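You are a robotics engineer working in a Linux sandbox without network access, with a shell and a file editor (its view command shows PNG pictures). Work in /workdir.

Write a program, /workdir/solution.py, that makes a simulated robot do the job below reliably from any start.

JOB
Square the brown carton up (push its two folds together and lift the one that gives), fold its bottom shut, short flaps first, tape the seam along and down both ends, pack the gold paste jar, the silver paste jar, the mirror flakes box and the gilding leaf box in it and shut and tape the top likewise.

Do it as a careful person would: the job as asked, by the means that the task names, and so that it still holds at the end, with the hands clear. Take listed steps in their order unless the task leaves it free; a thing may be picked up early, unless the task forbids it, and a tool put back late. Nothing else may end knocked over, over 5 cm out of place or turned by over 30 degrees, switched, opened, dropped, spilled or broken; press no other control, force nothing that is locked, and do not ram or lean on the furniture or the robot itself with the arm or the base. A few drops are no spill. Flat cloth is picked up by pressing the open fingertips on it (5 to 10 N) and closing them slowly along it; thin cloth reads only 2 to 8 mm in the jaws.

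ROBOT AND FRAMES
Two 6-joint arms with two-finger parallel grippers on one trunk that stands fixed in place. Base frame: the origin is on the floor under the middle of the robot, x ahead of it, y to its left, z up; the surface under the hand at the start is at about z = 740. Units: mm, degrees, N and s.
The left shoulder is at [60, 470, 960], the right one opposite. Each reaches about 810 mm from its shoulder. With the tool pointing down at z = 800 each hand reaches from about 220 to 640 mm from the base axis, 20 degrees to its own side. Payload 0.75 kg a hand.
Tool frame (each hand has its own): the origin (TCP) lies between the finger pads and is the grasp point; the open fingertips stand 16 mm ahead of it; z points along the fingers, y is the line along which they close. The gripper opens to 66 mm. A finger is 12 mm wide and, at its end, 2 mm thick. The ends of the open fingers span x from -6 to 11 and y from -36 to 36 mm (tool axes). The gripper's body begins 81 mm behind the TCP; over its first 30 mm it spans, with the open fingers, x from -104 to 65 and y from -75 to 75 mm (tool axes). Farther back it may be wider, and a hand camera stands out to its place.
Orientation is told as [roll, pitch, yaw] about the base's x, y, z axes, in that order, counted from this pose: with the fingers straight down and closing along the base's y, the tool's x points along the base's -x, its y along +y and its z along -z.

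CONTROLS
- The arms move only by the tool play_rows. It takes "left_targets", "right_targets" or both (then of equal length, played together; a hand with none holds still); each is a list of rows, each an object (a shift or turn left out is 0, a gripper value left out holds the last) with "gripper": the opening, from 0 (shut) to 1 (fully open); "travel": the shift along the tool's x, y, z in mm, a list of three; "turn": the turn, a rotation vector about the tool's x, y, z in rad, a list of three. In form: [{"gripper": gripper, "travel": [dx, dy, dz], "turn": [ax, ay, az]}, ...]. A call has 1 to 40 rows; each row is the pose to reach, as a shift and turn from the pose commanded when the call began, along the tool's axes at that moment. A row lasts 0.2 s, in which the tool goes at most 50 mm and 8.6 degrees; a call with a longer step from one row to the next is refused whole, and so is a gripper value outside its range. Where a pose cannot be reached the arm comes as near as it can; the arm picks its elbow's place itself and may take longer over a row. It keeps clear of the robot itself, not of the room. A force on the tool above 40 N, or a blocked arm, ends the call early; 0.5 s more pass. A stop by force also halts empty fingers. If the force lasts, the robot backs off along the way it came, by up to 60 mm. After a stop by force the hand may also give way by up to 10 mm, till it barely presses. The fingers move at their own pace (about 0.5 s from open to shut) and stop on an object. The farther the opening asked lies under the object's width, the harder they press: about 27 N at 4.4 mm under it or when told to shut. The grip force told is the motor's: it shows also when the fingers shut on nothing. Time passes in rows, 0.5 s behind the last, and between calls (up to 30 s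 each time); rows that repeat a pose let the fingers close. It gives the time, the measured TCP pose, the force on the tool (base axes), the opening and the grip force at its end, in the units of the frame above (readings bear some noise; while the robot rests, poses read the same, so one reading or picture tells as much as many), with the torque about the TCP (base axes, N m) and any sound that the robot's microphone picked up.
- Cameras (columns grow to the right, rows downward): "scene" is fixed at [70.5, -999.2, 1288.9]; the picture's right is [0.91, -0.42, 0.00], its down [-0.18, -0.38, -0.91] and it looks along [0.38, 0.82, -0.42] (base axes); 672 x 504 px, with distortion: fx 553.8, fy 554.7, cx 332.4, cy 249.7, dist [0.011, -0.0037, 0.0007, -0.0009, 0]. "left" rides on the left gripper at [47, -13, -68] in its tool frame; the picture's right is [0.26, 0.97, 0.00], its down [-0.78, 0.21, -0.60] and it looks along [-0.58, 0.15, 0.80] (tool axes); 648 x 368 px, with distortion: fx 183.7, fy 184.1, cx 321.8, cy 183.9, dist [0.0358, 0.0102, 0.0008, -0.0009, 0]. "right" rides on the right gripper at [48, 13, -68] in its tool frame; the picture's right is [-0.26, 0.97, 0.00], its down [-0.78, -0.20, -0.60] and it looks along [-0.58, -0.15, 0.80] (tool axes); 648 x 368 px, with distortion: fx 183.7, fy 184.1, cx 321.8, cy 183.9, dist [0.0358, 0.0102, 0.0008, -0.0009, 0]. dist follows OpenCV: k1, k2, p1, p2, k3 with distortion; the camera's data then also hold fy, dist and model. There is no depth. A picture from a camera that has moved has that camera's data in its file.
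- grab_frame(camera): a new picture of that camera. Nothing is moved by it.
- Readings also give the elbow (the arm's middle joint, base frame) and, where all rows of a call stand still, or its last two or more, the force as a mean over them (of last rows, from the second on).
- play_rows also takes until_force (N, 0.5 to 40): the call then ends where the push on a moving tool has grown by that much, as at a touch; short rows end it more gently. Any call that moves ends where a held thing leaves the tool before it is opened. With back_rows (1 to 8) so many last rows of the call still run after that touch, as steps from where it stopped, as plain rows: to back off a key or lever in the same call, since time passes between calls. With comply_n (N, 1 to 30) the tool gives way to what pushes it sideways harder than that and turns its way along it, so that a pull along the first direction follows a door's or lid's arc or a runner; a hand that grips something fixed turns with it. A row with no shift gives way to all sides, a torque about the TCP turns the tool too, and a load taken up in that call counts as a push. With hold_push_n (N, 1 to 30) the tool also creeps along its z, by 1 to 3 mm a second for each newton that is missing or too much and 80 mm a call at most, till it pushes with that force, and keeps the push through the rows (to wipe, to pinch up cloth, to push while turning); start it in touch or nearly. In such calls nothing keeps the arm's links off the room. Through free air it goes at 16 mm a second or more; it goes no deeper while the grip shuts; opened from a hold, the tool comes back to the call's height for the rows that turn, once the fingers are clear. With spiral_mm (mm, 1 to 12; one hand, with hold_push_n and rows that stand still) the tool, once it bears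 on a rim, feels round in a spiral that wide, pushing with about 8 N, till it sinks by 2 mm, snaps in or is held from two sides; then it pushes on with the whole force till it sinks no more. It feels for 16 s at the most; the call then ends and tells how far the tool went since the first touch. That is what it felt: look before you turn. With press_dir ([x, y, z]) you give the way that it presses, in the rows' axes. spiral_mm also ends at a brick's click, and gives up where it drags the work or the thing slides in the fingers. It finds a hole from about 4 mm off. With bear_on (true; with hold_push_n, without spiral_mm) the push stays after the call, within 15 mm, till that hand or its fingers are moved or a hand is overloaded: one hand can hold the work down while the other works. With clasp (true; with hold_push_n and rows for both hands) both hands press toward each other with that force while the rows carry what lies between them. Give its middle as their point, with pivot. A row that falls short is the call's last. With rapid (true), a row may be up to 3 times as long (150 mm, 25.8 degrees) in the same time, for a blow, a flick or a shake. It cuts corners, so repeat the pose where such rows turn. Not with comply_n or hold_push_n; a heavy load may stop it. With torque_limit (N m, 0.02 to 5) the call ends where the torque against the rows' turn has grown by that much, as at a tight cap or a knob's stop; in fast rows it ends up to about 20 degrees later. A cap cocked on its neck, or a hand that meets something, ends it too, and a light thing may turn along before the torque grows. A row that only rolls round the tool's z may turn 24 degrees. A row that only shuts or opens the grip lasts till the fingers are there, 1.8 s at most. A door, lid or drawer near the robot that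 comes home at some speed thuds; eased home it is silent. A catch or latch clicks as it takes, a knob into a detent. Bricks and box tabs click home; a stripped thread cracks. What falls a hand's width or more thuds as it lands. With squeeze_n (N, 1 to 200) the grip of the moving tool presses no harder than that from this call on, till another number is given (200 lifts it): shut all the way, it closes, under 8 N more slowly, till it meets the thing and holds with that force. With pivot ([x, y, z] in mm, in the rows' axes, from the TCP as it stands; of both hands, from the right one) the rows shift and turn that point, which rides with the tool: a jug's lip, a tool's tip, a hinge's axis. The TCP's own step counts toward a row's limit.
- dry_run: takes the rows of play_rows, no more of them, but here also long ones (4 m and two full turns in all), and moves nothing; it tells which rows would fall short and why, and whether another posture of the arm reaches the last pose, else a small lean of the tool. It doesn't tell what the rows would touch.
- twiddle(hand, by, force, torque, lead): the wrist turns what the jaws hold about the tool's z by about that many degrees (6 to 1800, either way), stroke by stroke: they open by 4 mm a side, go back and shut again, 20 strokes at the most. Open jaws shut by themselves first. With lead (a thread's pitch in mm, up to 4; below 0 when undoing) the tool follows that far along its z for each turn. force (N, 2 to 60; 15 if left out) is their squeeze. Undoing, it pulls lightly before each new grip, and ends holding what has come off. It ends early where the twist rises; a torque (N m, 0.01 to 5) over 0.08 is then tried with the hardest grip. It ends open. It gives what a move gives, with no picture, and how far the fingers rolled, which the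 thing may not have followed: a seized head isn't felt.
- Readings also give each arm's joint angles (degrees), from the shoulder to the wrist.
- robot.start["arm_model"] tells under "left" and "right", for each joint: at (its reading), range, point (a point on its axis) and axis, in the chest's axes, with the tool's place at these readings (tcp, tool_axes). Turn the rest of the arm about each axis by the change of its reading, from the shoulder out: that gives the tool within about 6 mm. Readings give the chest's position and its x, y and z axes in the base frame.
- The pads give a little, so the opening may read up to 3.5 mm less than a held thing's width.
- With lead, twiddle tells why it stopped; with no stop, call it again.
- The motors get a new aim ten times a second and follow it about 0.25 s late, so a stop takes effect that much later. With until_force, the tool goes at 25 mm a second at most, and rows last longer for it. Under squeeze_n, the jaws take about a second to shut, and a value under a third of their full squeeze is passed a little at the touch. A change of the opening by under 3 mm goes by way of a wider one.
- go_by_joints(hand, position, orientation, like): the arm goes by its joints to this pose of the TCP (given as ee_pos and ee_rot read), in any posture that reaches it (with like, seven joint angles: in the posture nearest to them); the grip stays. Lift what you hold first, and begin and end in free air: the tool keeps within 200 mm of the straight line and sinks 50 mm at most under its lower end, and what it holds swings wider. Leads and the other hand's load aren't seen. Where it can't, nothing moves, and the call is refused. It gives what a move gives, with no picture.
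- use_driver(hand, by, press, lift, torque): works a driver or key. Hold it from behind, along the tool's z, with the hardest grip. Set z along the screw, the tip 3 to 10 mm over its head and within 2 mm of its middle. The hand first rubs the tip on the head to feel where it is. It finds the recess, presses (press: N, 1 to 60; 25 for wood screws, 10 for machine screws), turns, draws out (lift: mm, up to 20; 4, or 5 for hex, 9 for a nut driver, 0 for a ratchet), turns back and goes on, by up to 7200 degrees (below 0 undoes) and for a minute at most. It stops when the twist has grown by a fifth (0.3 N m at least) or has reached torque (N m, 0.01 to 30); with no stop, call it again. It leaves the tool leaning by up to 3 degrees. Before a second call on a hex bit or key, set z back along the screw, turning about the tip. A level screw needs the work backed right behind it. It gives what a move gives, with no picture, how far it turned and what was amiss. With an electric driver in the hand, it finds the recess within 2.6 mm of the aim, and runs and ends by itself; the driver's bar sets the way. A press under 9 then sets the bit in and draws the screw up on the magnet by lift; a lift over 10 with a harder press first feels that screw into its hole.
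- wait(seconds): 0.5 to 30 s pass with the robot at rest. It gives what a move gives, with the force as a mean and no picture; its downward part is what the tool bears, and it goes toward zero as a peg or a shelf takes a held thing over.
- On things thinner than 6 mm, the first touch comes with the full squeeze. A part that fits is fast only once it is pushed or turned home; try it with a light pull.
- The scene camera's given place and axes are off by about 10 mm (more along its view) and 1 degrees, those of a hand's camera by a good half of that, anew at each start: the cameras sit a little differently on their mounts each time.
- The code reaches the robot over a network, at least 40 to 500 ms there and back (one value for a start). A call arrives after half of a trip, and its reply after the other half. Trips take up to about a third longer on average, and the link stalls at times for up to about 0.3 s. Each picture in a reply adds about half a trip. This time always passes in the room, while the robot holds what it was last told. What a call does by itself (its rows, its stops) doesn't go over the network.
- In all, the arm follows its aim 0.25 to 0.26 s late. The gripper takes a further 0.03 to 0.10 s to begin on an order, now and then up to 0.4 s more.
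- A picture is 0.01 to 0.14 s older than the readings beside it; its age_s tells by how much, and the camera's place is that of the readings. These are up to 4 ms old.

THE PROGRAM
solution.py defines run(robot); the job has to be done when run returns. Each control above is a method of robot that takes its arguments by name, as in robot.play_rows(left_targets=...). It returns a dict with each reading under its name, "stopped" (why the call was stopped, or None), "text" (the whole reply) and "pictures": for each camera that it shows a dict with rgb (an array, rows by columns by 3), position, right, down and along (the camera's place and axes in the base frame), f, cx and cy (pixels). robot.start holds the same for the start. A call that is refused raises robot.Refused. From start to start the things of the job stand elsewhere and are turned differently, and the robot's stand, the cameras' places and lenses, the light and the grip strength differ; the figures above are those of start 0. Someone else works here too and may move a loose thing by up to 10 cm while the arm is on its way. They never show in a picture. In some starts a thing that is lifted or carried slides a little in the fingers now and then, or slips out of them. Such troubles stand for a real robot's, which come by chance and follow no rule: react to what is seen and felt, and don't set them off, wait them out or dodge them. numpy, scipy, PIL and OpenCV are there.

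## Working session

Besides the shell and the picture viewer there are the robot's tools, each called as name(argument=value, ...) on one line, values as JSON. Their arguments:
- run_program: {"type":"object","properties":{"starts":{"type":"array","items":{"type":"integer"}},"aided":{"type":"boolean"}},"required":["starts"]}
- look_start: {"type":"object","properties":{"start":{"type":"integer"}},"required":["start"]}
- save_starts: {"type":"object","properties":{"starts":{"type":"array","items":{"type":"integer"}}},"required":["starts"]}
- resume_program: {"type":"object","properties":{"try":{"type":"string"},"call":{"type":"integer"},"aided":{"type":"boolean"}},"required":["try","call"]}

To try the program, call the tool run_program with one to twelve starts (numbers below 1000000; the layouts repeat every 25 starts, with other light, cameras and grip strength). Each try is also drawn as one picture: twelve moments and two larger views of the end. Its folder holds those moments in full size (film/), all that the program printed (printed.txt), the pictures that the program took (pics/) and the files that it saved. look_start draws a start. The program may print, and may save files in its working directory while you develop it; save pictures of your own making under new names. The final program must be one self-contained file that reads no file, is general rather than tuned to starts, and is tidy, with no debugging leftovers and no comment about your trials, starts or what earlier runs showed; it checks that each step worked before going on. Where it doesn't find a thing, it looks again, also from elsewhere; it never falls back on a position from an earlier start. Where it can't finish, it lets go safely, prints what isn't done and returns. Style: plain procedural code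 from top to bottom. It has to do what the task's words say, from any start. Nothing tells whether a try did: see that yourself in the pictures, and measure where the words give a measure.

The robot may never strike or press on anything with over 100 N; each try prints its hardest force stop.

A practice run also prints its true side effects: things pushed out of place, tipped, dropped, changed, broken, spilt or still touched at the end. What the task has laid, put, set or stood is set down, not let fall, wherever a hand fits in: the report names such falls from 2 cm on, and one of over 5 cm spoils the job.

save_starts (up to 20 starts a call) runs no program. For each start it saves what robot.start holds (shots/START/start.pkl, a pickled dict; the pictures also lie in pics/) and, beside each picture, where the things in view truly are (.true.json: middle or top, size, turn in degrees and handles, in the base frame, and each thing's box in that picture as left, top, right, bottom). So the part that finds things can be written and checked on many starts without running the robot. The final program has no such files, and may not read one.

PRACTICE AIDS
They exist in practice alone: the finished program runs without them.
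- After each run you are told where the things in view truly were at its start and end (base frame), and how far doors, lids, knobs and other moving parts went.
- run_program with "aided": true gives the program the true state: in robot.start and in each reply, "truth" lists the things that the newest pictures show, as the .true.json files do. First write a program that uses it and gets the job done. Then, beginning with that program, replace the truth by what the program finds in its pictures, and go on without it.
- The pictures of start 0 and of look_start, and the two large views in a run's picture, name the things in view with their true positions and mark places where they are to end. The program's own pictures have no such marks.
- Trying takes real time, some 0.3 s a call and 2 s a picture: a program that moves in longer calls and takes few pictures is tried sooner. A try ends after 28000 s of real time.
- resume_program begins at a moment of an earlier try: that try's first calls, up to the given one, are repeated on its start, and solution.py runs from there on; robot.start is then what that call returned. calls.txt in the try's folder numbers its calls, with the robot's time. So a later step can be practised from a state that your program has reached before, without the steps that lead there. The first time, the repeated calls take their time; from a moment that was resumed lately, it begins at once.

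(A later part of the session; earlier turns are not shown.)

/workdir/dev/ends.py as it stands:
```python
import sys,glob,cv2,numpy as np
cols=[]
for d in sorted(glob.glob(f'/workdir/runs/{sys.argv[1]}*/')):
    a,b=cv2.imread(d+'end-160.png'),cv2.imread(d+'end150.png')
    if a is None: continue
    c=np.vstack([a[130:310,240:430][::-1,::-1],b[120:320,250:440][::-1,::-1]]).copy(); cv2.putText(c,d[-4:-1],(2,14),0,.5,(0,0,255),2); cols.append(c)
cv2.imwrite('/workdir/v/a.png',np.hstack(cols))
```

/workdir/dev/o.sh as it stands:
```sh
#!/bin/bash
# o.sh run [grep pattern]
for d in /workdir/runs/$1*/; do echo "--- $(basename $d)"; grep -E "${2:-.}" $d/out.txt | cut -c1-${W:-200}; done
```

run_program(starts=[176,179,197,200,214,215,217,218,221,224], aided=true)

```text
start 176: the program ran to its end; ended at 1092 s after 642 calls; force stops 0; side effects: none; picture: runs/062_start176/film.png
truly, at the start (base frame, mm): brown carton middle [412.0, -181.0, 742.0], turned -39.0 degrees; gold paste jar middle [563.0, 130.0, 758.0], turned 138.0 degrees; brown carton inside top [387.0, -212.0, 813.0], turned -39.0 degrees; silver paste jar middle [475.0, 141.0, 758.0], turned 152.0 degrees; mirror flakes box middle [506.0, -13.0, 757.0], turned -113.0 degrees; gilding leaf box middle [374.0, 139.0, 754.0], turned 121.0 degrees; brown carton left bottom flap middle [340.0, -222.0, 748.0], turned to 0.0 degrees (shut 90.0, open 0.0); brown carton left wall middle [389.0, -162.0, 748.0], turned to 2.0 degrees (shut 90.0, open 0.0); brown carton front bottom flap middle [361.0, -244.0, 742.0], turned to 0.0 degrees (shut 90.0, open 0.0); brown carton left top flap middle [438.0, -102.0, 748.0], turned to 0.0 degrees (shut 90.0, open 0.0); brown carton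 front top flap middle [463.0, -118.0, 742.0], turned to 0.0 degrees (shut 90.0, open 0.0); brown carton back bottom flap middle [469.0, -332.0, 751.0], turned to 0.0 degrees (shut 90.0, open 0.0); brown carton back wall middle [521.0, -269.0, 751.0], turned to 178.0 degrees (shut 90.0, open 0.0); brown carton back top flap middle [572.0, -206.0, 751.0], turned to 0.0 degrees (shut 90.0, open 0.0); brown carton right bottom flap middle [495.0, -348.0, 744.0], turned to -0.0 degrees (shut 90.0, open 0.0); red tape gun middle [428.0, -476.0, 769.0], turned 22.0 degrees
truly, at the end (base frame, mm): brown carton middle [384.0, 37.0, 787.0], turned -12.0 degrees; brown carton left wall middle [269.0, -13.0, 787.0], turned to 90.0 degrees (shut 90.0, open 0.0); brown carton left top flap middle [304.0, -21.0, 829.0], turned to 90.0 degrees (shut 90.0, open 0.0); brown carton back top flap middle [362.0, -69.0, 833.0], turned to 90.0 degrees (shut 90.0, open 0.0); brown carton front top flap middle [376.0, 2.0, 833.0], turned to 90.3 degrees (shut 90.0, open 0.0); brown carton back wall middle [355.0, -104.0, 787.0], turned to 90.0 degrees (shut 90.0, open 0.0); brown carton back bottom flap middle [362.0, -69.0, 742.0], turned to 90.0 degrees (shut 90.0, open 0.0); brown carton right wall middle [469.0, -54.0, 787.0], turned to 90.0 degrees (shut 90.0, open 0.0)
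truly, parts that move: brown carton left bottom flap turns from 90 (shut) to 0 (open) degrees: 0 at the start, 0 to 152.9 on the way, 89.7 at the end; brown carton left wall turns from 90 (shut) to 0 (open) degrees: 2 at the start, 2 to 135 on the way, 90 at the end; brown carton front bottom flap turns from 90 (shut) to 0 (open) degrees: 0 at the start, -0.4 to 90.4 on the way, 90 at the end; brown carton left top flap turns from 90 (shut) to 0 (open) degrees: 0 at the start, 0 to 121.1 on the way, 90 at the end; brown carton front top flap turns from 90 (shut) to 0 (open) degrees: 0 at the start, -91.3 to 90.3 on the way, 90.3 at the end; brown carton back bottom flap turns from 90 (shut) to 0 (open) degrees: 0 at the start, -10 to 90.3 on the way, 90 at the end; brown carton back wall turns from 90 (shut) to 0 (open) degrees: 178 at the start, 45 to 178 on the way, 90 at the end; brown carton back top flap turns from 90 (shut) to 0 (open) degrees: 0 at the start, -96.2 to 90.3 on the way, 90 at the end

start 179: the program ran to its end; ended at 880 s after 535 calls; force stops 0; side effects: none; picture: runs/062_start179/film.png
truly, at the start (base frame, mm): brown carton middle [336.0, -99.0, 742.0], turned -63.0 degrees; gold paste jar middle [313.0, 186.0, 758.0], turned -153.0 degrees; brown carton inside top [301.0, -117.0, 813.0], turned -63.0 degrees; silver paste jar middle [618.0, 43.0, 758.0], turned 137.0 degrees; mirror flakes box middle [393.0, 84.0, 757.0], turned 69.0 degrees; gilding leaf box middle [562.0, -83.0, 754.0], turned -128.0 degrees; brown carton left wall middle [322.0, -72.0, 748.0], turned to 2.0 degrees (shut 90.0, open 0.0); brown carton left bottom flap middle [253.0, -107.0, 748.0], turned to 0.0 degrees (shut 90.0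, open 0.0); brown carton front bottom flap middle [264.0, -136.0, 742.0], turned to 0.0 degrees (shut 90.0, open 0.0); brown carton left top flap middle [391.0, -37.0, 748.0], turned to 0.0 degrees (shut 90.0, open 0.0); brown carton back wall middle [400.0, -224.0, 751.0], turned to 178.0 degrees (shut 90.0, open 0.0); brown carton back bottom flap middle [327.0, -261.0, 751.0], turned to 0.0 degrees (shut 90.0, open 0.0); brown carton front top flap middle [409.0, -62.0, 742.0], turned to 0.0 degrees (shut 90.0, open 0.0); brown carton back top flap middle [472.0, -187.0, 751.0], turned to 0.0 degrees (shut 90.0, open 0.0); brown carton right wall middle [413.0, -251.0, 744.0], turned to 2.0 degrees (shut 90.0, open 0.0); brown carton right bottom flap middle [344.0, -286.0, 744.0], turned to -0.0 degrees (shut 90.0, open 0.0)
truly, at the end (base frame, mm): brown carton middle [385.0, 39.0, 787.0], turned -13.0 degrees; brown carton left wall middle [270.0, -7.0, 787.0], turned to 89.9 degrees (shut 90.0, open 0.0); brown carton left top flap middle [304.0, -15.0, 829.0], turned to 90.0 degrees (shut 90.0, open 0.0); brown carton back top flap middle [360.0, -66.0, 833.0], turned to 90.1 degrees (shut 90.0, open 0.0); brown carton front top flap middle [377.0, 4.0, 833.0], turned to 90.3 degrees (shut 90.0, open 0.0); brown carton back wall middle [352.0, -101.0, 787.0], turned to 90.1 degrees (shut 90.0, open 0.0); brown carton back bottom flap middle [360.0, -66.0, 742.0], turned to 90.0 degrees (shut 90.0, open 0.0); brown carton right wall middle [468.0, -54.0, 787.0], turned to 89.9 degrees (shut 90.0, open 0.0)
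truly, parts that move: brown carton left wall turns from 90 (shut) to 0 (open) degrees: 2 at the start, 2 to 135 on the way, 89.9 at the end; brown carton left bottom flap turns from 90 (shut) to 0 (open) degrees: 0 at the start, 0 to 154.3 on the way, 89.7 at the end; brown carton front bottom flap turns from 90 (shut) to 0 (open) degrees: 0 at the start, -1.9 to 90.4 on the way, 90 at the end; brown carton left top flap turns from 90 (shut) to 0 (open) degrees: 0 at the start, 0 to 131.2 on the way, 90 at the end; brown carton back wall turns from 90 (shut) to 0 (open) degrees: 178 at the start, 45 to 178 on the way, 90.1 at the end; brown carton back bottom flap turns from 90 (shut) to 0 (open) degrees: 0 at the start, -10.2 to 90.4 on the way, 90 at the end; brown carton front top flap turns from 90 (shut) to 0 (open) degrees: 0 at the start, -96.1 to 90.3 on the way, 90.3 at the end; brown carton back top flap turns from 90 (shut) to 0 (open) degrees: 0 at the start, -99.8 to 90.3 on the way, 90.1 at the end

start 197: the program ran to its end; ended at 892 s after 548 calls; force stops 0; side effects: none; picture: runs/062_start197/film.png
truly, at the start (base frame, mm): brown carton middle [488.0, -140.0, 742.0], turned -86.0 degrees; gold paste jar middle [452.0, 162.0, 758.0], turned -73.0 degrees; brown carton inside top [448.0, -143.0, 813.0], turned -86.0 degrees; silver paste jar middle [326.0, 88.0, 758.0], turned 12.0 degrees; mirror flakes box middle [420.0, 67.0, 757.0], turned 178.0 degrees; gilding leaf box middle [543.0, 78.0, 754.0], turned -165.0 degrees; brown carton left bottom flap middle [409.0, -115.0, 748.0], turned to 0.0 degrees (shut 90.0, open 0.0); brown carton front bottom flap middle [407.0, -145.0, 742.0], turned to 0.0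 degrees (shut 90.0, open 0.0); brown carton back bottom flap middle [415.0, -285.0, 751.0], turned to 0.0 degrees (shut 90.0, open 0.0); brown carton left wall middle [486.0, -110.0, 748.0], turned to 2.0 degrees (shut 90.0, open 0.0); brown carton right bottom flap middle [421.0, -315.0, 744.0], turned to -0.0 degrees (shut 90.0, open 0.0); brown carton back wall middle [497.0, -280.0, 751.0], turned to 178.0 degrees (shut 90.0, open 0.0); brown carton right wall middle [498.0, -310.0, 744.0], turned to 2.0 degrees (shut 90.0, open 0.0); brown carton left top flap middle [563.0, -105.0, 748.0], turned to 0.0 degrees (shut 90.0, open 0.0); brown carton front top flap middle [569.0, -135.0, 742.0], turned to 0.0 degrees (shut 90.0, open 0.0); brown carton back top flap middle [578.0, -275.0, 751.0], turned to 0.0 degrees (shut 90.0, open 0.0)
truly, at the end (base frame, mm): brown carton middle [369.0, 43.0, 787.0], turned -11.0 degrees; brown carton left wall middle [255.0, -9.0, 787.0], turned to 90.4 degrees (shut 90.0, open 0.0); brown carton left top flap middle [290.0, -16.0, 829.0], turned to 90.0 degrees (shut 90.0, open 0.0); brown carton back top flap middle [348.0, -63.0, 833.0], turned to 90.0 degrees (shut 90.0, open 0.0); brown carton front top flap middle [362.0, 8.0, 833.0], turned to 90.3 degrees (shut 90.0, open 0.0); brown carton back wall middle [341.0, -98.0, 787.0], turned to 89.6 degrees (shut 90.0, open 0.0); brown carton back bottom flap middle [348.0, -63.0, 742.0], turned to 90.0 degrees (shut 90.0, open 0.0); brown carton right wall middle [455.0, -46.0, 787.0], turned to 90.4 degrees (shut 90.0, open 0.0)
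truly, parts that move: brown carton left bottom flap turns from 90 (shut) to 0 (open) degrees: 0 at the start, 0 to 152.3 on the way, 89.7 at the end; brown carton front bottom flap turns from 90 (shut) to 0 (open) degrees: 0 at the start, -1.5 to 90.3 on the way, 90 at the end; brown carton back bottom flap turns from 90 (shut) to 0 (open) degrees: 0 at the start, -10.2 to 90.4 on the way, 90 at the end; brown carton left wall turns from 90 (shut) to 0 (open) degrees: 2 at the start, 2 to 135 on the way, 90.4 at the end; brown carton right bottom flap turns from 90 (shut) to 0 (open) degrees: -0 at the start, -0 to 151.2 on the way, 89.7 at the end; brown carton back wall turns from 90 (shut) to 0 (open) degrees: 178 at the start, 45 to 178 on the way, 89.6 at the end; brown carton right wall turns from 90 (shut) to 0 (open) degrees: 2 at the start, 2 to 135 on the way, 90.4 at the end; brown carton left top flap turns from 90 (shut) to 0 (open) degrees: 0 at the start, 0 to 126.7 on the way, 90 at the end

start 200: the program ran to its end; ended at 1033 s after 561 calls; force stops 0; side effects: none; picture: runs/062_start200/film.png
truly, at the start (base frame, mm): brown carton middle [331.0, -67.0, 742.0], turned -74.0 degrees; gold paste jar middle [598.0, 205.0, 758.0], turned -50.0 degrees; brown carton inside top [293.0, -79.0, 813.0], turned -74.0 degrees; silver paste jar middle [368.0, 260.0, 758.0], turned -60.0 degrees; mirror flakes box middle [598.0, 104.0, 757.0], turned -165.0 degrees; gilding leaf box middle [406.0, 113.0, 754.0], turned -152.0 degrees; brown carton left bottom flap middle [248.0, -60.0, 748.0], turned to 0.0 degrees (shut 90.0, open 0.0); brown carton left wall middle [323.0, -39.0, 748.0], turned to 2.0 degrees (shut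 90.0, open 0.0); brown carton front bottom flap middle [253.0, -90.0, 742.0], turned to 0.0 degrees (shut 90.0, open 0.0); brown carton left top flap middle [397.0, -17.0, 748.0], turned to 0.0 degrees (shut 90.0, open 0.0); brown carton front top flap middle [409.0, -45.0, 742.0], turned to 0.0 degrees (shut 90.0, open 0.0); brown carton back bottom flap middle [293.0, -225.0, 751.0], turned to 0.0 degrees (shut 90.0, open 0.0); brown carton back wall middle [371.0, -202.0, 751.0], turned to 178.0 degrees (shut 90.0, open 0.0); brown carton right bottom flap middle [305.0, -252.0, 744.0], turned to -0.0 degrees (shut 90.0, open 0.0); brown carton back top flap middle [449.0, -179.0, 751.0], turned to 0.0 degrees (shut 90.0, open 0.0); brown carton right wall middle [379.0, -231.0, 744.0], turned to 2.0 degrees (shut 90.0, open 0.0)
truly, at the end (base frame, mm): brown carton middle [387.0, 30.0, 787.0], turned -12.0 degrees; brown carton left wall middle [271.0, -18.0, 787.0], turned to 90.9 degrees (shut 90.0, open 0.0); brown carton left top flap middle [306.0, -26.0, 829.0], turned to 90.0 degrees (shut 90.0, open 0.0); brown carton back top flap middle [361.0, -75.0, 833.0], turned to 90.2 degrees (shut 90.0, open 0.0); brown carton back wall middle [354.0, -110.0, 787.0], turned to 89.1 degrees (shut 90.0, open 0.0); brown carton front top flap middle [379.0, -5.0, 833.0], turned to 90.3 degrees (shut 90.0, open 0.0); brown carton back bottom flap middle [361.0, -75.0, 742.0], turned to 90.0 degrees (shut 90.0, open 0.0); brown carton right top flap middle [435.0, -53.0, 829.0], turned to 90.0 degrees (shut 90.0, open 0.0); brown carton right wall middle [470.0, -62.0, 787.0], turned to 90.9 degrees (shut 90.0, open 0.0)
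truly, parts that move: brown carton left bottom flap turns from 90 (shut) to 0 (open) degrees: 0 at the start, 0 to 154.4 on the way, 89.7 at the end; brown carton left wall turns from 90 (shut) to 0 (open) degrees: 2 at the start, 2 to 135 on the way, 90.9 at the end; brown carton front bottom flap turns from 90 (shut) to 0 (open) degrees: 0 at the start, -0.9 to 90.4 on the way, 90 at the end; brown carton left top flap turns from 90 (shut) to 0 (open) degrees: 0 at the start, 0 to 130.4 on the way, 90 at the end; brown carton front top flap turns from 90 (shut) to 0 (open) degrees: 0 at the start, -98.1 to 90.3 on the way, 90.3 at the end; brown carton back bottom flap turns from 90 (shut) to 0 (open) degrees: 0 at the start, -10.2 to 90.4 on the way, 90 at the end; brown carton back wall turns from 90 (shut) to 0 (open) degrees: 178 at the start, 45 to 178 on the way, 89.1 at the end; brown carton right bottom flap turns from 90 (shut) to 0 (open) degrees: -0 at the start, -0 to 155.5 on the way, 89.7 at the end

start 214: the program ran to its end; ended at 976 s after 547 calls; force stops 0; side effects: none; picture: runs/062_start214/film.png
truly, at the start (base frame, mm): brown carton middle [369.0, -242.0, 742.0], turned -85.0 degrees; gold paste jar middle [294.0, 83.0, 758.0], turned 95.0 degrees; brown carton inside top [329.0, -246.0, 813.0], turned -85.0 degrees; silver paste jar middle [585.0, -69.0, 758.0], turned -29.0 degrees; mirror flakes box middle [304.0, -37.0, 757.0], turned 141.0 degrees; gilding leaf box middle [451.0, 38.0, 754.0], turned -98.0 degrees; brown carton back wall middle [381.0, -382.0, 751.0], turned to 178.0 degrees (shut 90.0, open 0.0); brown carton back bottom flap middle [299.0, -389.0, 751.0], turned to 0.0 degrees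 (shut 90.0, open 0.0); brown carton left wall middle [366.0, -212.0, 748.0], turned to 2.0 degrees (shut 90.0, open 0.0); brown carton front bottom flap middle [288.0, -249.0, 742.0], turned to 0.0 degrees (shut 90.0, open 0.0); brown carton left bottom flap middle [289.0, -219.0, 748.0], turned to 0.0 degrees (shut 90.0, open 0.0); brown carton back top flap middle [462.0, -375.0, 751.0], turned to 0.0 degrees (shut 90.0, open 0.0); brown carton front top flap middle [450.0, -235.0, 742.0], turned to 0.0 degrees (shut 90.0, open 0.0); brown carton left top flap middle [443.0, -205.0, 748.0], turned to 0.0 degrees (shut 90.0, open 0.0); red tape gun middle [438.0, -604.0, 769.0], turned 8.0 degrees
truly, at the end (base frame, mm): brown carton middle [386.0, 37.0, 787.0], turned -12.0 degrees; brown carton left wall middle [271.0, -13.0, 787.0], turned to 90.5 degrees (shut 90.0, open 0.0); brown carton left top flap middle [306.0, -20.0, 829.0], turned to 90.0 degrees (shut 90.0, open 0.0); brown carton back top flap middle [363.0, -69.0, 833.0], turned to 90.1 degrees (shut 90.0, open 0.0); brown carton front top flap middle [379.0, 2.0, 833.0], turned to 90.3 degrees (shut 90.0, open 0.0); brown carton back wall middle [356.0, -104.0, 787.0], turned to 89.5 degrees (shut 90.0, open 0.0); brown carton right top flap middle [436.0, -46.0, 829.0], turned to 90.0 degrees (shut 90.0, open 0.0); brown carton right wall middle [471.0, -54.0, 787.0], turned to 90.5 degrees (shut 90.0, open 0.0)
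truly, parts that move: brown carton back wall turns from 90 (shut) to 0 (open) degrees: 178 at the start, 45 to 178 on the way, 89.5 at the end; brown carton back bottom flap turns from 90 (shut) to 0 (open) degrees: 0 at the start, -9.9 to 90.3 on the way, 90 at the end; brown carton left wall turns from 90 (shut) to 0 (open) degrees: 2 at the start, 2 to 135 on the way, 90.5 at the end; brown carton front bottom flap turns from 90 (shut) to 0 (open) degrees: 0 at the start, -2.2 to 90.3 on the way, 90 at the end; brown carton left bottom flap turns from 90 (shut) to 0 (open) degrees: 0 at the start, 0 to 151.3 on the way, 89.7 at the end; brown carton back top flap turns from 90 (shut) to 0 (open) degrees: 0 at the start, -99 to 90.3 on the way, 90.1 at the end; brown carton front top flap turns from 90 (shut) to 0 (open) degrees: 0 at the start, -96 to 90.3 on the way, 90.3 at the end; brown carton left top flap turns from 90 (shut) to 0 (open) degrees: 0 at the start, 0 to 129.6 on the way, 90 at the end

start 215: the program ran to its end; ended at 1320 s after 878 calls; force stops 0; side effects: none; picture: runs/062_start215/film.png
truly, at the start (base frame, mm): brown carton middle [361.0, -93.0, 742.0], turned -103.0 degrees; gold paste jar middle [306.0, 98.0, 758.0], turned -125.0 degrees; brown carton inside top [322.0, -84.0, 813.0], turned -103.0 degrees; silver paste jar middle [406.0, 68.0, 758.0], turned -105.0 degrees; mirror flakes box middle [576.0, 168.0, 757.0], turned -172.0 degrees; gilding leaf box middle [598.0, -18.0, 754.0], turned 166.0 degrees; brown carton back wall middle [330.0, -229.0, 751.0], turned to 178.0 degrees (shut 90.0, open 0.0); brown carton back bottom flap middle [251.0, -211.0, 751.0], turned to 0.0 degrees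 (shut 90.0, open 0.0); brown carton left wall middle [368.0, -63.0, 748.0], turned to 2.0 degrees (shut 90.0, open 0.0); brown carton front bottom flap middle [282.0, -75.0, 742.0], turned to 0.0 degrees (shut 90.0, open 0.0); brown carton left bottom flap middle [292.0, -46.0, 748.0], turned to 0.0 degrees (shut 90.0, open 0.0); brown carton back top flap middle [409.0, -247.0, 751.0], turned to 0.0 degrees (shut 90.0, open 0.0); brown carton front top flap middle [440.0, -111.0, 742.0], turned to 0.0 degrees (shut 90.0, open 0.0); brown carton left top flap middle [443.0, -81.0, 748.0], turned to 0.0 degrees (shut 90.0, open 0.0); red tape gun middle [425.0, -416.0, 769.0], turned 2.0 degrees
truly, at the end (base frame, mm): brown carton middle [390.0, 37.0, 787.0], turned -18.0 degrees; gold paste jar middle [427.0, -87.0, 765.0], turned 157.0 degrees; brown carton inside top [368.0, -31.0, 748.0], turned -18.0 degrees; silver paste jar middle [443.0, -32.0, 765.0], turned 168.0 degrees; mirror flakes box middle [300.0, -30.0, 764.0], turned 79.0 degrees; gilding leaf box middle [690.0, 258.0, 765.0], turned 150.0 degrees; brown carton left top flap middle [272.0, 0.0, 865.0], turned to -0.0 degrees (shut 90.0, open 0.0); brown carton left wall middle [272.0, 0.0, 787.0], turned to 89.4 degrees (shut 90.0, open 0.0); brown carton left bottom flap middle [306.0, -10.0, 746.0], turned to 89.8 degrees (shut 90.0, open 0.0); brown carton back top flap middle [338.0, -127.0, 855.0], turned to -52.4 degrees (shut 90.0, open 0.0); brown carton back wall middle [347.0, -100.0, 787.0], turned to 90.6 degrees (shut 90.0, open 0.0); brown carton back bottom flap middle [358.0, -66.0, 742.0], turned to 90.0 degrees (shut 90.0, open 0.0); brown carton front top flap middle [399.0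, 64.0, 855.0], turned to -52.6 degrees (shut 90.0, open 0.0); brown carton front bottom flap middle [379.0, 3.0, 742.0], turned to 90.2 degrees (shut 90.0, open 0.0); brown carton right bottom flap middle [431.0, -52.0, 746.0], turned to 89.8 degrees (shut 90.0, open 0.0); brown carton right top flap middle [465.0, -63.0, 865.0], turned to -0.1 degrees (shut 90.0, open 0.0)
truly, parts that move: brown carton back wall turns from 90 (shut) to 0 (open) degrees: 178 at the start, 45 to 178 on the way, 90.6 at the end; brown carton back bottom flap turns from 90 (shut) to 0 (open) degrees: 0 at the start, -8.5 to 90.4 on the way, 90 at the end; brown carton left wall turns from 90 (shut) to 0 (open) degrees: 2 at the start, 2 to 135 on the way, 89.4 at the end; brown carton front bottom flap turns from 90 (shut) to 0 (open) degrees: 0 at the start, -1.9 to 90.3 on the way, 90.2 at the end; brown carton left bottom flap turns from 90 (shut) to 0 (open) degrees: 0 at the start, 0 to 149 on the way, 89.8 at the end; brown carton back top flap turns from 90 (shut) to 0 (open) degrees: 0 at the start, -95.5 to 1 on the way, -52.4 at the end; brown carton front top flap turns from 90 (shut) to 0 (open) degrees: 0 at the start, -95.9 to 2.3 on the way, -52.6 at the end; brown carton left top flap turns from 90 (shut) to 0 (open) degrees: 0 at the start, 0 to 0 on the way, -0 at the end
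Stopped: the left hand has no clear way to [ 290.  125. 1034.]. Not done: pack the gilding leaf box, fold the top shut, tape the top.

start 217: the program ran to its end; ended at 991 s after 592 calls; force stops 0; side effects: none; picture: runs/062_start217/film.png
truly, at the start (base frame, mm): brown carton middle [407.0, -251.0, 742.0], turned -60.0 degrees; gold paste jar middle [606.0, 37.0, 758.0], turned -129.0 degrees; brown carton inside top [372.0, -270.0, 813.0], turned -60.0 degrees; silver paste jar middle [477.0, 50.0, 758.0], turned -117.0 degrees; mirror flakes box middle [387.0, 71.0, 757.0], turned -84.0 degrees; gilding leaf box middle [432.0, -75.0, 754.0], turned 170.0 degrees; brown carton back bottom flap middle [406.0, -412.0, 751.0], turned to 0.0 degrees (shut 90.0, open 0.0); brown carton front bottom flap middle [336.0, -291.0, 742.0], turned to 0.0 degrees (shut 90.0, open 0.0); brown carton left bottom flap middle [325.0, -263.0, 748.0], turned to 0.0 degrees (shut 90.0, open 0.0); brown carton back wall middle [476.0, -372.0, 751.0], turned to 178.0 degrees (shut 90.0, open 0.0); brown carton left wall middle [392.0, -225.0, 748.0], turned to 2.0 degrees (shut 90.0, open 0.0); brown carton right bottom flap middle [424.0, -437.0, 744.0], turned to -0.0 degrees (shut 90.0, open 0.0); brown carton right wall middle [491.0, -398.0, 744.0], turned to 2.0 degrees (shut 90.0, open 0.0); brown carton left top flap middle [459.0, -186.0, 748.0], turned to 0.0 degrees (shut 90.0, open 0.0); brown carton back top flap middle [547.0, -332.0, 751.0], turned to 0.0 degrees (shut 90.0, open 0.0); brown carton front top flap middle [477.0, -210.0, 742.0], turned to 0.0 degrees (shut 90.0, open 0.0)
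truly, at the end (base frame, mm): brown carton middle [382.0, 44.0, 787.0], turned -11.0 degrees; brown carton left wall middle [268.0, -8.0, 787.0], turned to 90.2 degrees (shut 90.0, open 0.0); brown carton left top flap middle [303.0, -15.0, 829.0], turned to 90.0 degrees (shut 90.0, open 0.0); brown carton back top flap middle [361.0, -62.0, 833.0], turned to 89.9 degrees (shut 90.0, open 0.0); brown carton front top flap middle [375.0, 9.0, 833.0], turned to 90.3 degrees (shut 90.0, open 0.0); brown carton back wall middle [355.0, -97.0, 787.0], turned to 89.8 degrees (shut 90.0, open 0.0); brown carton back bottom flap middle [361.0, -62.0, 742.0], turned to 90.0 degrees (shut 90.0, open 0.0); brown carton right top flap middle [433.0, -39.0, 829.0], turned to 90.0 degrees (shut 90.0, open 0.0); brown carton right wall middle [468.0, -46.0, 787.0], turned to 90.2 degrees (shut 90.0, open 0.0)
truly, parts that move: brown carton back bottom flap turns from 90 (shut) to 0 (open) degrees: 0 at the start, -10 to 90.4 on the way, 90 at the end; brown carton front bottom flap turns from 90 (shut) to 0 (open) degrees: 0 at the start, -2.2 to 90.4 on the way, 90 at the end; brown carton left bottom flap turns from 90 (shut) to 0 (open) degrees: 0 at the start, 0 to 151.6 on the way, 89.7 at the end; brown carton back wall turns from 90 (shut) to 0 (open) degrees: 178 at the start, 45 to 178 on the way, 89.8 at the end; brown carton left wall turns from 90 (shut) to 0 (open) degrees: 2 at the start, 2 to 135 on the way, 90.2 at the end; brown carton right bottom flap turns from 90 (shut) to 0 (open) degrees: -0 at the start, -0 to 153.5 on the way, 89.7 at the end; brown carton right wall turns from 90 (shut) to 0 (open) degrees: 2 at the start, 2 to 135 on the way, 90.2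 at the end; brown carton left top flap turns from 90 (shut) to 0 (open) degrees: 0 at the start, 0 to 120.8 on the way, 90 at the end

start 218: the program ran to its end; ended at 870 s after 547 calls; force stops 0; side effects: none; picture: runs/062_start218/film.png
truly, at the start (base frame, mm): brown carton middle [431.0, -283.0, 742.0], turned -62.0 degrees; gold paste jar middle [350.0, -65.0, 758.0], turned 168.0 degrees; brown carton inside top [397.0, -302.0, 813.0], turned -62.0 degrees; silver paste jar middle [467.0, -95.0, 758.0], turned 41.0 degrees; mirror flakes box middle [619.0, -156.0, 757.0], turned -67.0 degrees; gilding leaf box middle [578.0, 51.0, 754.0], turned -100.0 degrees; brown carton back bottom flap middle [426.0, -445.0, 751.0], turned to 0.0 degrees (shut 90.0, open 0.0); brown carton right bottom flap middle [444.0, -470.0, 744.0], turned to -0.0 degrees (shut 90.0, open 0.0); brown carton back wall middle [498.0, -407.0, 751.0], turned to 178.0 degrees (shut 90.0, open 0.0); brown carton front bottom flap middle [360.0, -322.0, 742.0], turned to 0.0 degrees (shut 90.0, open 0.0); brown carton left bottom flap middle [349.0, -294.0, 748.0], turned to 0.0 degrees (shut 90.0, open 0.0); brown carton left wall middle [417.0, -257.0, 748.0], turned to 2.0 degrees (shut 90.0, open 0.0); red tape gun middle [510.0, -608.0, 769.0], turned 15.0 degrees; brown carton back top flap middle [569.0, -368.0, 751.0], turned to 0.0 degrees (shut 90.0, open 0.0); brown carton front top flap middle [503.0, -245.0, 742.0], turned to 0.0 degrees (shut 90.0, open 0.0); brown carton left top flap middle [485.0, -220.0, 748.0], turned to 0.0 degrees (shut 90.0, open 0.0)
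truly, at the end (base frame, mm): brown carton middle [382.0, 38.0, 787.0], turned -12.0 degrees; brown carton left wall middle [268.0, -12.0, 787.0], turned to 89.7 degrees (shut 90.0, open 0.0); brown carton left top flap middle [303.0, -19.0, 829.0], turned to 90.0 degrees (shut 90.0, open 0.0); brown carton back top flap middle [360.0, -68.0, 833.0], turned to 90.0 degrees (shut 90.0, open 0.0); brown carton front top flap middle [375.0, 3.0, 833.0], turned to 90.3 degrees (shut 90.0, open 0.0); brown carton back wall middle [353.0, -103.0, 787.0], turned to 90.3 degrees (shut 90.0, open 0.0); brown carton back bottom flap middle [360.0, -68.0, 742.0], turned to 90.0 degrees (shut 90.0, open 0.0); brown carton right wall middle [467.0, -54.0, 787.0], turned to 89.7 degrees (shut 90.0, open 0.0)
truly, parts that move: brown carton back bottom flap turns from 90 (shut) to 0 (open) degrees: 0 at the start, -10.4 to 90.3 on the way, 90 at the end; brown carton right bottom flap turns from 90 (shut) to 0 (open) degrees: -0 at the start, -0 to 154.5 on the way, 89.7 at the end; brown carton back wall turns from 90 (shut) to 0 (open) degrees: 178 at the start, 45 to 178 on the way, 90.3 at the end; brown carton front bottom flap turns from 90 (shut) to 0 (open) degrees: 0 at the start, -2 to 90.4 on the way, 90 at the end; brown carton left bottom flap turns from 90 (shut) to 0 (open) degrees: 0 at the start, 0 to 152.3 on the way, 89.7 at the end; brown carton left wall turns from 90 (shut) to 0 (open) degrees: 2 at the start, 2 to 135 on the way, 89.7 at the end; brown carton back top flap turns from 90 (shut) to 0 (open) degrees: 0 at the start, -102.9 to 90.3 on the way, 90 at the end; brown carton front top flap turns from 90 (shut) to 0 (open) degrees: 0 at the start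, -89.6 to 90.4 on the way, 90.3 at the end

start 221: the program ran to its end; ended at 893 s after 530 calls; force stops 0; side effects: none; picture: runs/062_start221/film.png
truly, at the start (base frame, mm): brown carton middle [385.0, -70.0, 742.0], turned 16.0 degrees; gold paste jar middle [311.0, 218.0, 758.0], turned -85.0 degrees; brown carton inside top [396.0, -108.0, 813.0], turned 16.0 degrees; silver paste jar middle [454.0, 268.0, 758.0], turned -44.0 degrees; mirror flakes box middle [410.0, 167.0, 757.0], turned 21.0 degrees; gilding leaf box middle [525.0, 178.0, 754.0], turned -168.0 degrees; brown carton left wall middle [356.0, -78.0, 748.0], turned to 2.0 degrees (shut 90.0, open 0.0); brown carton left top flap middle [334.0, -4.0, 748.0], turned to 0.0 degrees (shut 90.0, open 0.0); brown carton front top flap middle [362.0, 8.0, 742.0], turned to 0.0 degrees (shut 90.0, open 0.0); brown carton left bottom flap middle [378.0, -153.0, 748.0], turned to 0.0 degrees (shut 90.0, open 0.0); brown carton front bottom flap middle [408.0, -148.0, 742.0], turned to 0.0 degrees (shut 90.0, open 0.0); brown carton back top flap middle [497.0, 47.0, 751.0], turned to 0.0 degrees (shut 90.0, open 0.0); brown carton back wall middle [519.0, -31.0, 751.0], turned to 178.0 degrees (shut 90.0, open 0.0); brown carton right top flap middle [527.0, 52.0, 744.0], turned to -0.0 degrees (shut 90.0, open 0.0); brown carton back bottom flap middle [542.0, -109.0, 751.0], turned to 0.0 degrees (shut 90.0, open 0.0); red tape gun middle [421.0, -385.0, 769.0], turned 6.0 degrees
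truly, at the end (base frame, mm): brown carton middle [389.0, 40.0, 787.0], turned -14.0 degrees; brown carton left wall middle [272.0, -6.0, 787.0], turned to 90.2 degrees (shut 90.0, open 0.0); brown carton left top flap middle [307.0, -15.0, 829.0], turned to 90.0 degrees (shut 90.0, open 0.0); brown carton back top flap middle [362.0, -65.0, 833.0], turned to 90.2 degrees (shut 90.0, open 0.0); brown carton front top flap middle [380.0, 5.0, 833.0], turned to 90.3 degrees (shut 90.0, open 0.0); brown carton back wall middle [354.0, -100.0, 787.0], turned to 89.8 degrees (shut 90.0, open 0.0); brown carton front bottom flap middle [380.0, 5.0, 742.0], turned to 90.0 degrees (shut 90.0, open 0.0); brown carton right wall middle [470.0, -55.0, 787.0], turned to 90.2 degrees (shut 90.0, open 0.0)
truly, parts that move: brown carton left wall turns from 90 (shut) to 0 (open) degrees: 2 at the start, 2 to 135 on the way, 90.2 at the end; brown carton left top flap turns from 90 (shut) to 0 (open) degrees: 0 at the start, 0 to 129.3 on the way, 90 at the end; brown carton front top flap turns from 90 (shut) to 0 (open) degrees: 0 at the start, -90.9 to 90.3 on the way, 90.3 at the end; brown carton left bottom flap turns from 90 (shut) to 0 (open) degrees: 0 at the start, 0 to 152.1 on the way, 89.7 at the end; brown carton front bottom flap turns from 90 (shut) to 0 (open) degrees: 0 at the start, 0 to 90.4 on the way, 90 at the end; brown carton back top flap turns from 90 (shut) to 0 (open) degrees: 0 at the start, -101 to 90.3 on the way, 90.2 at the end; brown carton back wall turns from 90 (shut) to 0 (open) degrees: 178 at the start, 45 to 178 on the way, 89.8 at the end; brown carton right top flap turns from 90 (shut) to 0 (open) degrees: -0 at the start, -0 to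 129.2 on the way, 90 at the end

start 224: the program ran to its end; ended at 940 s after 553 calls; force stops 0; side effects: none; picture: runs/062_start224/film.png
truly, at the start (base frame, mm): brown carton middle [484.0, -133.0, 742.0], turned -78.0 degrees; gold paste jar middle [410.0, 146.0, 758.0], turned 35.0 degrees; brown carton inside top [445.0, -142.0, 813.0], turned -78.0 degrees; silver paste jar middle [496.0, 236.0, 758.0], turned -112.0 degrees; mirror flakes box middle [504.0, 99.0, 757.0], turned -111.0 degrees; gilding leaf box middle [636.0, 87.0, 754.0], turned -11.0 degrees; brown carton left bottom flap middle [402.0, -120.0, 748.0], turned to 0.0 degrees (shut 90.0, open 0.0); brown carton front bottom flap middle [405.0, -151.0, 742.0], turned to 0.0 degrees (shut 90.0, open 0.0); brown carton left wall middle [478.0, -104.0, 748.0], turned to 2.0 degrees (shut 90.0, open 0.0); brown carton back bottom flap middle [435.0, -287.0, 751.0], turned to 0.0 degrees (shut 90.0, open 0.0); brown carton right bottom flap middle [445.0, -316.0, 744.0], turned to -0.0 degrees (shut 90.0, open 0.0); brown carton back wall middle [514.0, -270.0, 751.0], turned to 178.0 degrees (shut 90.0, open 0.0); brown carton left top flap middle [553.0, -87.0, 748.0], turned to 0.0 degrees (shut 90.0, open 0.0); brown carton front top flap middle [563.0, -116.0, 742.0], turned to 0.0 degrees (shut 90.0, open 0.0); brown carton right wall middle [521.0, -299.0, 744.0], turned to 2.0 degrees (shut 90.0, open 0.0); brown carton back top flap middle [594.0, -252.0, 751.0], turned to 0.0 degrees (shut 90.0, open 0.0)
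truly, at the end (base frame, mm): brown carton middle [396.0, 39.0, 787.0], turned -18.0 degrees; brown carton left wall middle [277.0, 3.0, 787.0], turned to 90.0 degrees (shut 90.0, open 0.0); brown carton left top flap middle [311.0, -8.0, 829.0], turned to 90.0 degrees (shut 90.0, open 0.0); brown carton back top flap middle [362.0, -63.0, 833.0], turned to 90.1 degrees (shut 90.0, open 0.0); brown carton front top flap middle [385.0, 5.0, 833.0], turned to 90.3 degrees (shut 90.0, open 0.0); brown carton back wall middle [351.0, -97.0, 787.0], turned to 90.0 degrees (shut 90.0, open 0.0); brown carton back bottom flap middle [362.0, -63.0, 742.0], turned to 90.0 degrees (shut 90.0, open 0.0); brown carton right top flap middle [436.0, -50.0, 829.0], turned to 90.0 degrees (shut 90.0, open 0.0); brown carton right wall middle [470.0, -62.0, 787.0], turned to 90.0 degrees (shut 90.0, open 0.0)
truly, parts that move: brown carton left bottom flap turns from 90 (shut) to 0 (open) degrees: 0 at the start, 0 to 153 on the way, 89.7 at the end; brown carton front bottom flap turns from 90 (shut) to 0 (open) degrees: 0 at the start, 0 to 90.4 on the way, 90 at the end; brown carton left wall turns from 90 (shut) to 0 (open) degrees: 2 at the start, 2 to 135 on the way, 90 at the end; brown carton back bottom flap turns from 90 (shut) to 0 (open) degrees: 0 at the start, -10.4 to 90.4 on the way, 90 at the end; brown carton right bottom flap turns from 90 (shut) to 0 (open) degrees: -0 at the start, -0 to 152.3 on the way, 89.7 at the end; brown carton back wall turns from 90 (shut) to 0 (open) degrees: 178 at the start, 45 to 178 on the way, 90 at the end; brown carton left top flap turns from 90 (shut) to 0 (open) degrees: 0 at the start, 0 to 127.4 on the way, 90 at the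 end; brown carton front top flap turns from 90 (shut) to 0 (open) degrees: 0 at the start, -94.6 to 90.3 on the way, 90.3 at the end
```

```bash
cd /workdir/dev; ./o.sh 062 'TROUBLE|STOPPED|thud|MISSING' | grep -v crease_short | uniq | cut -c1-210; grep ' gil ' ../runs/062_start215/out.txt | cut -c1-130 | head -40; python3 ends.py 062
```

```text
--- 062_start176
TROUBLE Trouble('the left hand has no clear way to [ 296.   24. 1014.]') [('pack', 1930), ('take_item', 1127), ('still_there', 1106), ('find_item', 993), ('find', 977), ('look_at', 936)]
TROUBLE Trouble('the left hand has no clear way to [ 296.   24. 1014.]') [('pack', 1930), ('take_item', 1117), ('find_item', 993), ('find', 977), ('look_at', 936), ('travel', 907)]
--- 062_start179
--- 062_start197
--- 062_start200
--- 062_start214
--- 062_start215
TROUBLE Trouble("I didn't get hold of the gilding leaf box") [('pack', 1930), ('take_item', 1135)]
--- 062_start217
--- 062_start218
  #199 MISSING shut>find_carton:1047 ['mirror flakes box']
--- 062_start221
TROUBLE Trouble("the short flaps didn't fold") [('shut_flaps', 1662), ('fold_short', 1621)]
--- 062_start224
  #27 gil >survey:966 [602 -21 166] moved[0 0 0] sh0.96 err[1 0 0]
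  #378 gil pack>take>drag>find:978 [599 -19 165] moved[-3 3 0] sh0.83 err[-2 3 0]
  #385 gil pack>take>drag>find:978 [596 10 174] moved[4 -38 8] sh0.30 err[1 2 1]
  #389 gil pack>take>drag>find:978 [599 3 164] moved[6 -45 -2] sh0.18 err[4 -5 -9]
  #389 gil pack>take>drag>find:985 [594 0 177] moved[0 0 0] sh0.27 err[-1 -8 3]
  #393 gil pack>take>drag>find:978 [596 18 171] moved[4 -31 5] sh0.31 err[1 10 -3]
  #393 gil pack>take>drag>find:985 [597 17 168] moved[0 0 0] sh0.29 err[2 9 -5]
  #397 gil pack>take>drag>find:978 [597 18 174] moved[5 -30 8] sh0.43 err[2 10 0]
  #397 gil pack>take>drag>find:985 [597 18 174] moved[0 0 0] sh0.43 err[2 10 0]
  #400 gil pack>take>drag>find:978 [625 6 174] moved[27 -13 1] sh0.39 err[30 -2 1]
  #405 gil pack>take>drag>find:978 [600 3 180] moved[3 -16 7] sh0.21 err[5 -5 7]
  #405 gil pack>take>drag>find:985 [595 -1 174] moved[0 0 0] sh0.33 err[0 -9 0]
  #409 gil pack>take>drag>find:978 [597 9 174] moved[0 -10 0] sh0.14 err[2 1 0]
  #409 gil pack>take>drag>find:985 [597 9 192] moved[0 0 0] sh0.23 err[2 1 19]
  #413 gil pack>take>drag>find:978 [598 19 173] moved[1 0 0] sh0.41 err[3 11 0]
  #413 gil pack>take>drag>find:985 [598 19 173] moved[0 0 0] sh0.41 err[3 11 0]
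  #416 gil pack>take>drag>find:978 [623 -3 164] moved[25 -22 -9] sh0.33 err[28 -11 -10]
  #421 gil pack>take>drag>find:978 [595 -1 173] moved[-3 -19 0] sh0.37 err[-1 -9 0]
  #421 gil pack>take>drag>find:985 [596 -1 173] moved[0 0 0] sh0.38 err[1 -9 0]
  #423 gil pack>take>drag>find:978 [599 2 169] moved[3 2 -5] sh0.31 err[4 -6 -5]
  #432 gil pack>take>drag>find:978 [610 68 173] moved[0 0 0] sh0.00 err[-11 -33 -2]
  #436 gil pack>take>drag>find:978 [621 96 175] moved[11 28 2] sh0.34 err[0 -5 0]
  #436 gil pack>take>drag>find:985 [621 96 175] moved[0 0 0] sh0.33 err[0 -5 0]
  #440 gil pack>take>drag>find:978 [621 96 175] moved[11 28 2] sh0.32 err[0 -5 0]
  #440 gil pack>take>drag>find:985 [622 111 176] moved[0 0 0] sh0.39 err[1 10 0]
  #442 gil pack>take>find:978 [645 112 176] moved[23 1 0] sh0.35 err[24 11 0]
  #446 gil pack>take>find:978 [620 100 175] moved[-2 -11 0] sh0.36 err[-1 -1 0]
  #446 gil pack>take>find:985 [620 100 175] moved[0 0 0] sh0.35 err[-1 -1 0]
  #448 gil pack>take>find:978 [621 114 176] moved[1 15 0] sh0.44 err[0 14 0]
  #452 gil pack>take>find:978 [621 115 176] moved[1 15 0] sh0.41 err[0 14 0]
  #456 gil pack>take>find:978 [620 100 176] moved[0 0 0] sh0.00 err[-1 3 0]
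  #461 gil pack>take>find:978 [623 98 192] moved[3 -2 17] sh0.33 err[2 1 17]
  #461 gil pack>take>find:985 [621 97 193] moved[0 0 0] sh0.28 err[0 1 18]
  #465 gil pack>take>find:978 [622 108 174] moved[2 8 -2] sh0.41 err[1 11 -2]
  #465 gil pack>take>find:985 [622 108 174] moved[0 0 0] sh0.41 err[1 11 -2]
  #467 gil pack>take>find:978 [629 109 175] moved[7 1 2] sh0.28 err[8 12 0]
  #469 gil pack>take>find:978 [620 98 175] moved[-2 -9 1] sh0.33 err[-1 2 -1]
  #475 gil pack>take>find:978 [622 108 174] moved[0 0 0] sh0.00 err[-1 3 1]
  #480 gil pack>take>find:978 [626 107 188] moved[4 -1 14] sh0.30 err[3 2 15]
  #480 gil pack>take>find:985 [629 106 172] moved[0 0 0] sh0.23 err[6 1 -1]
```

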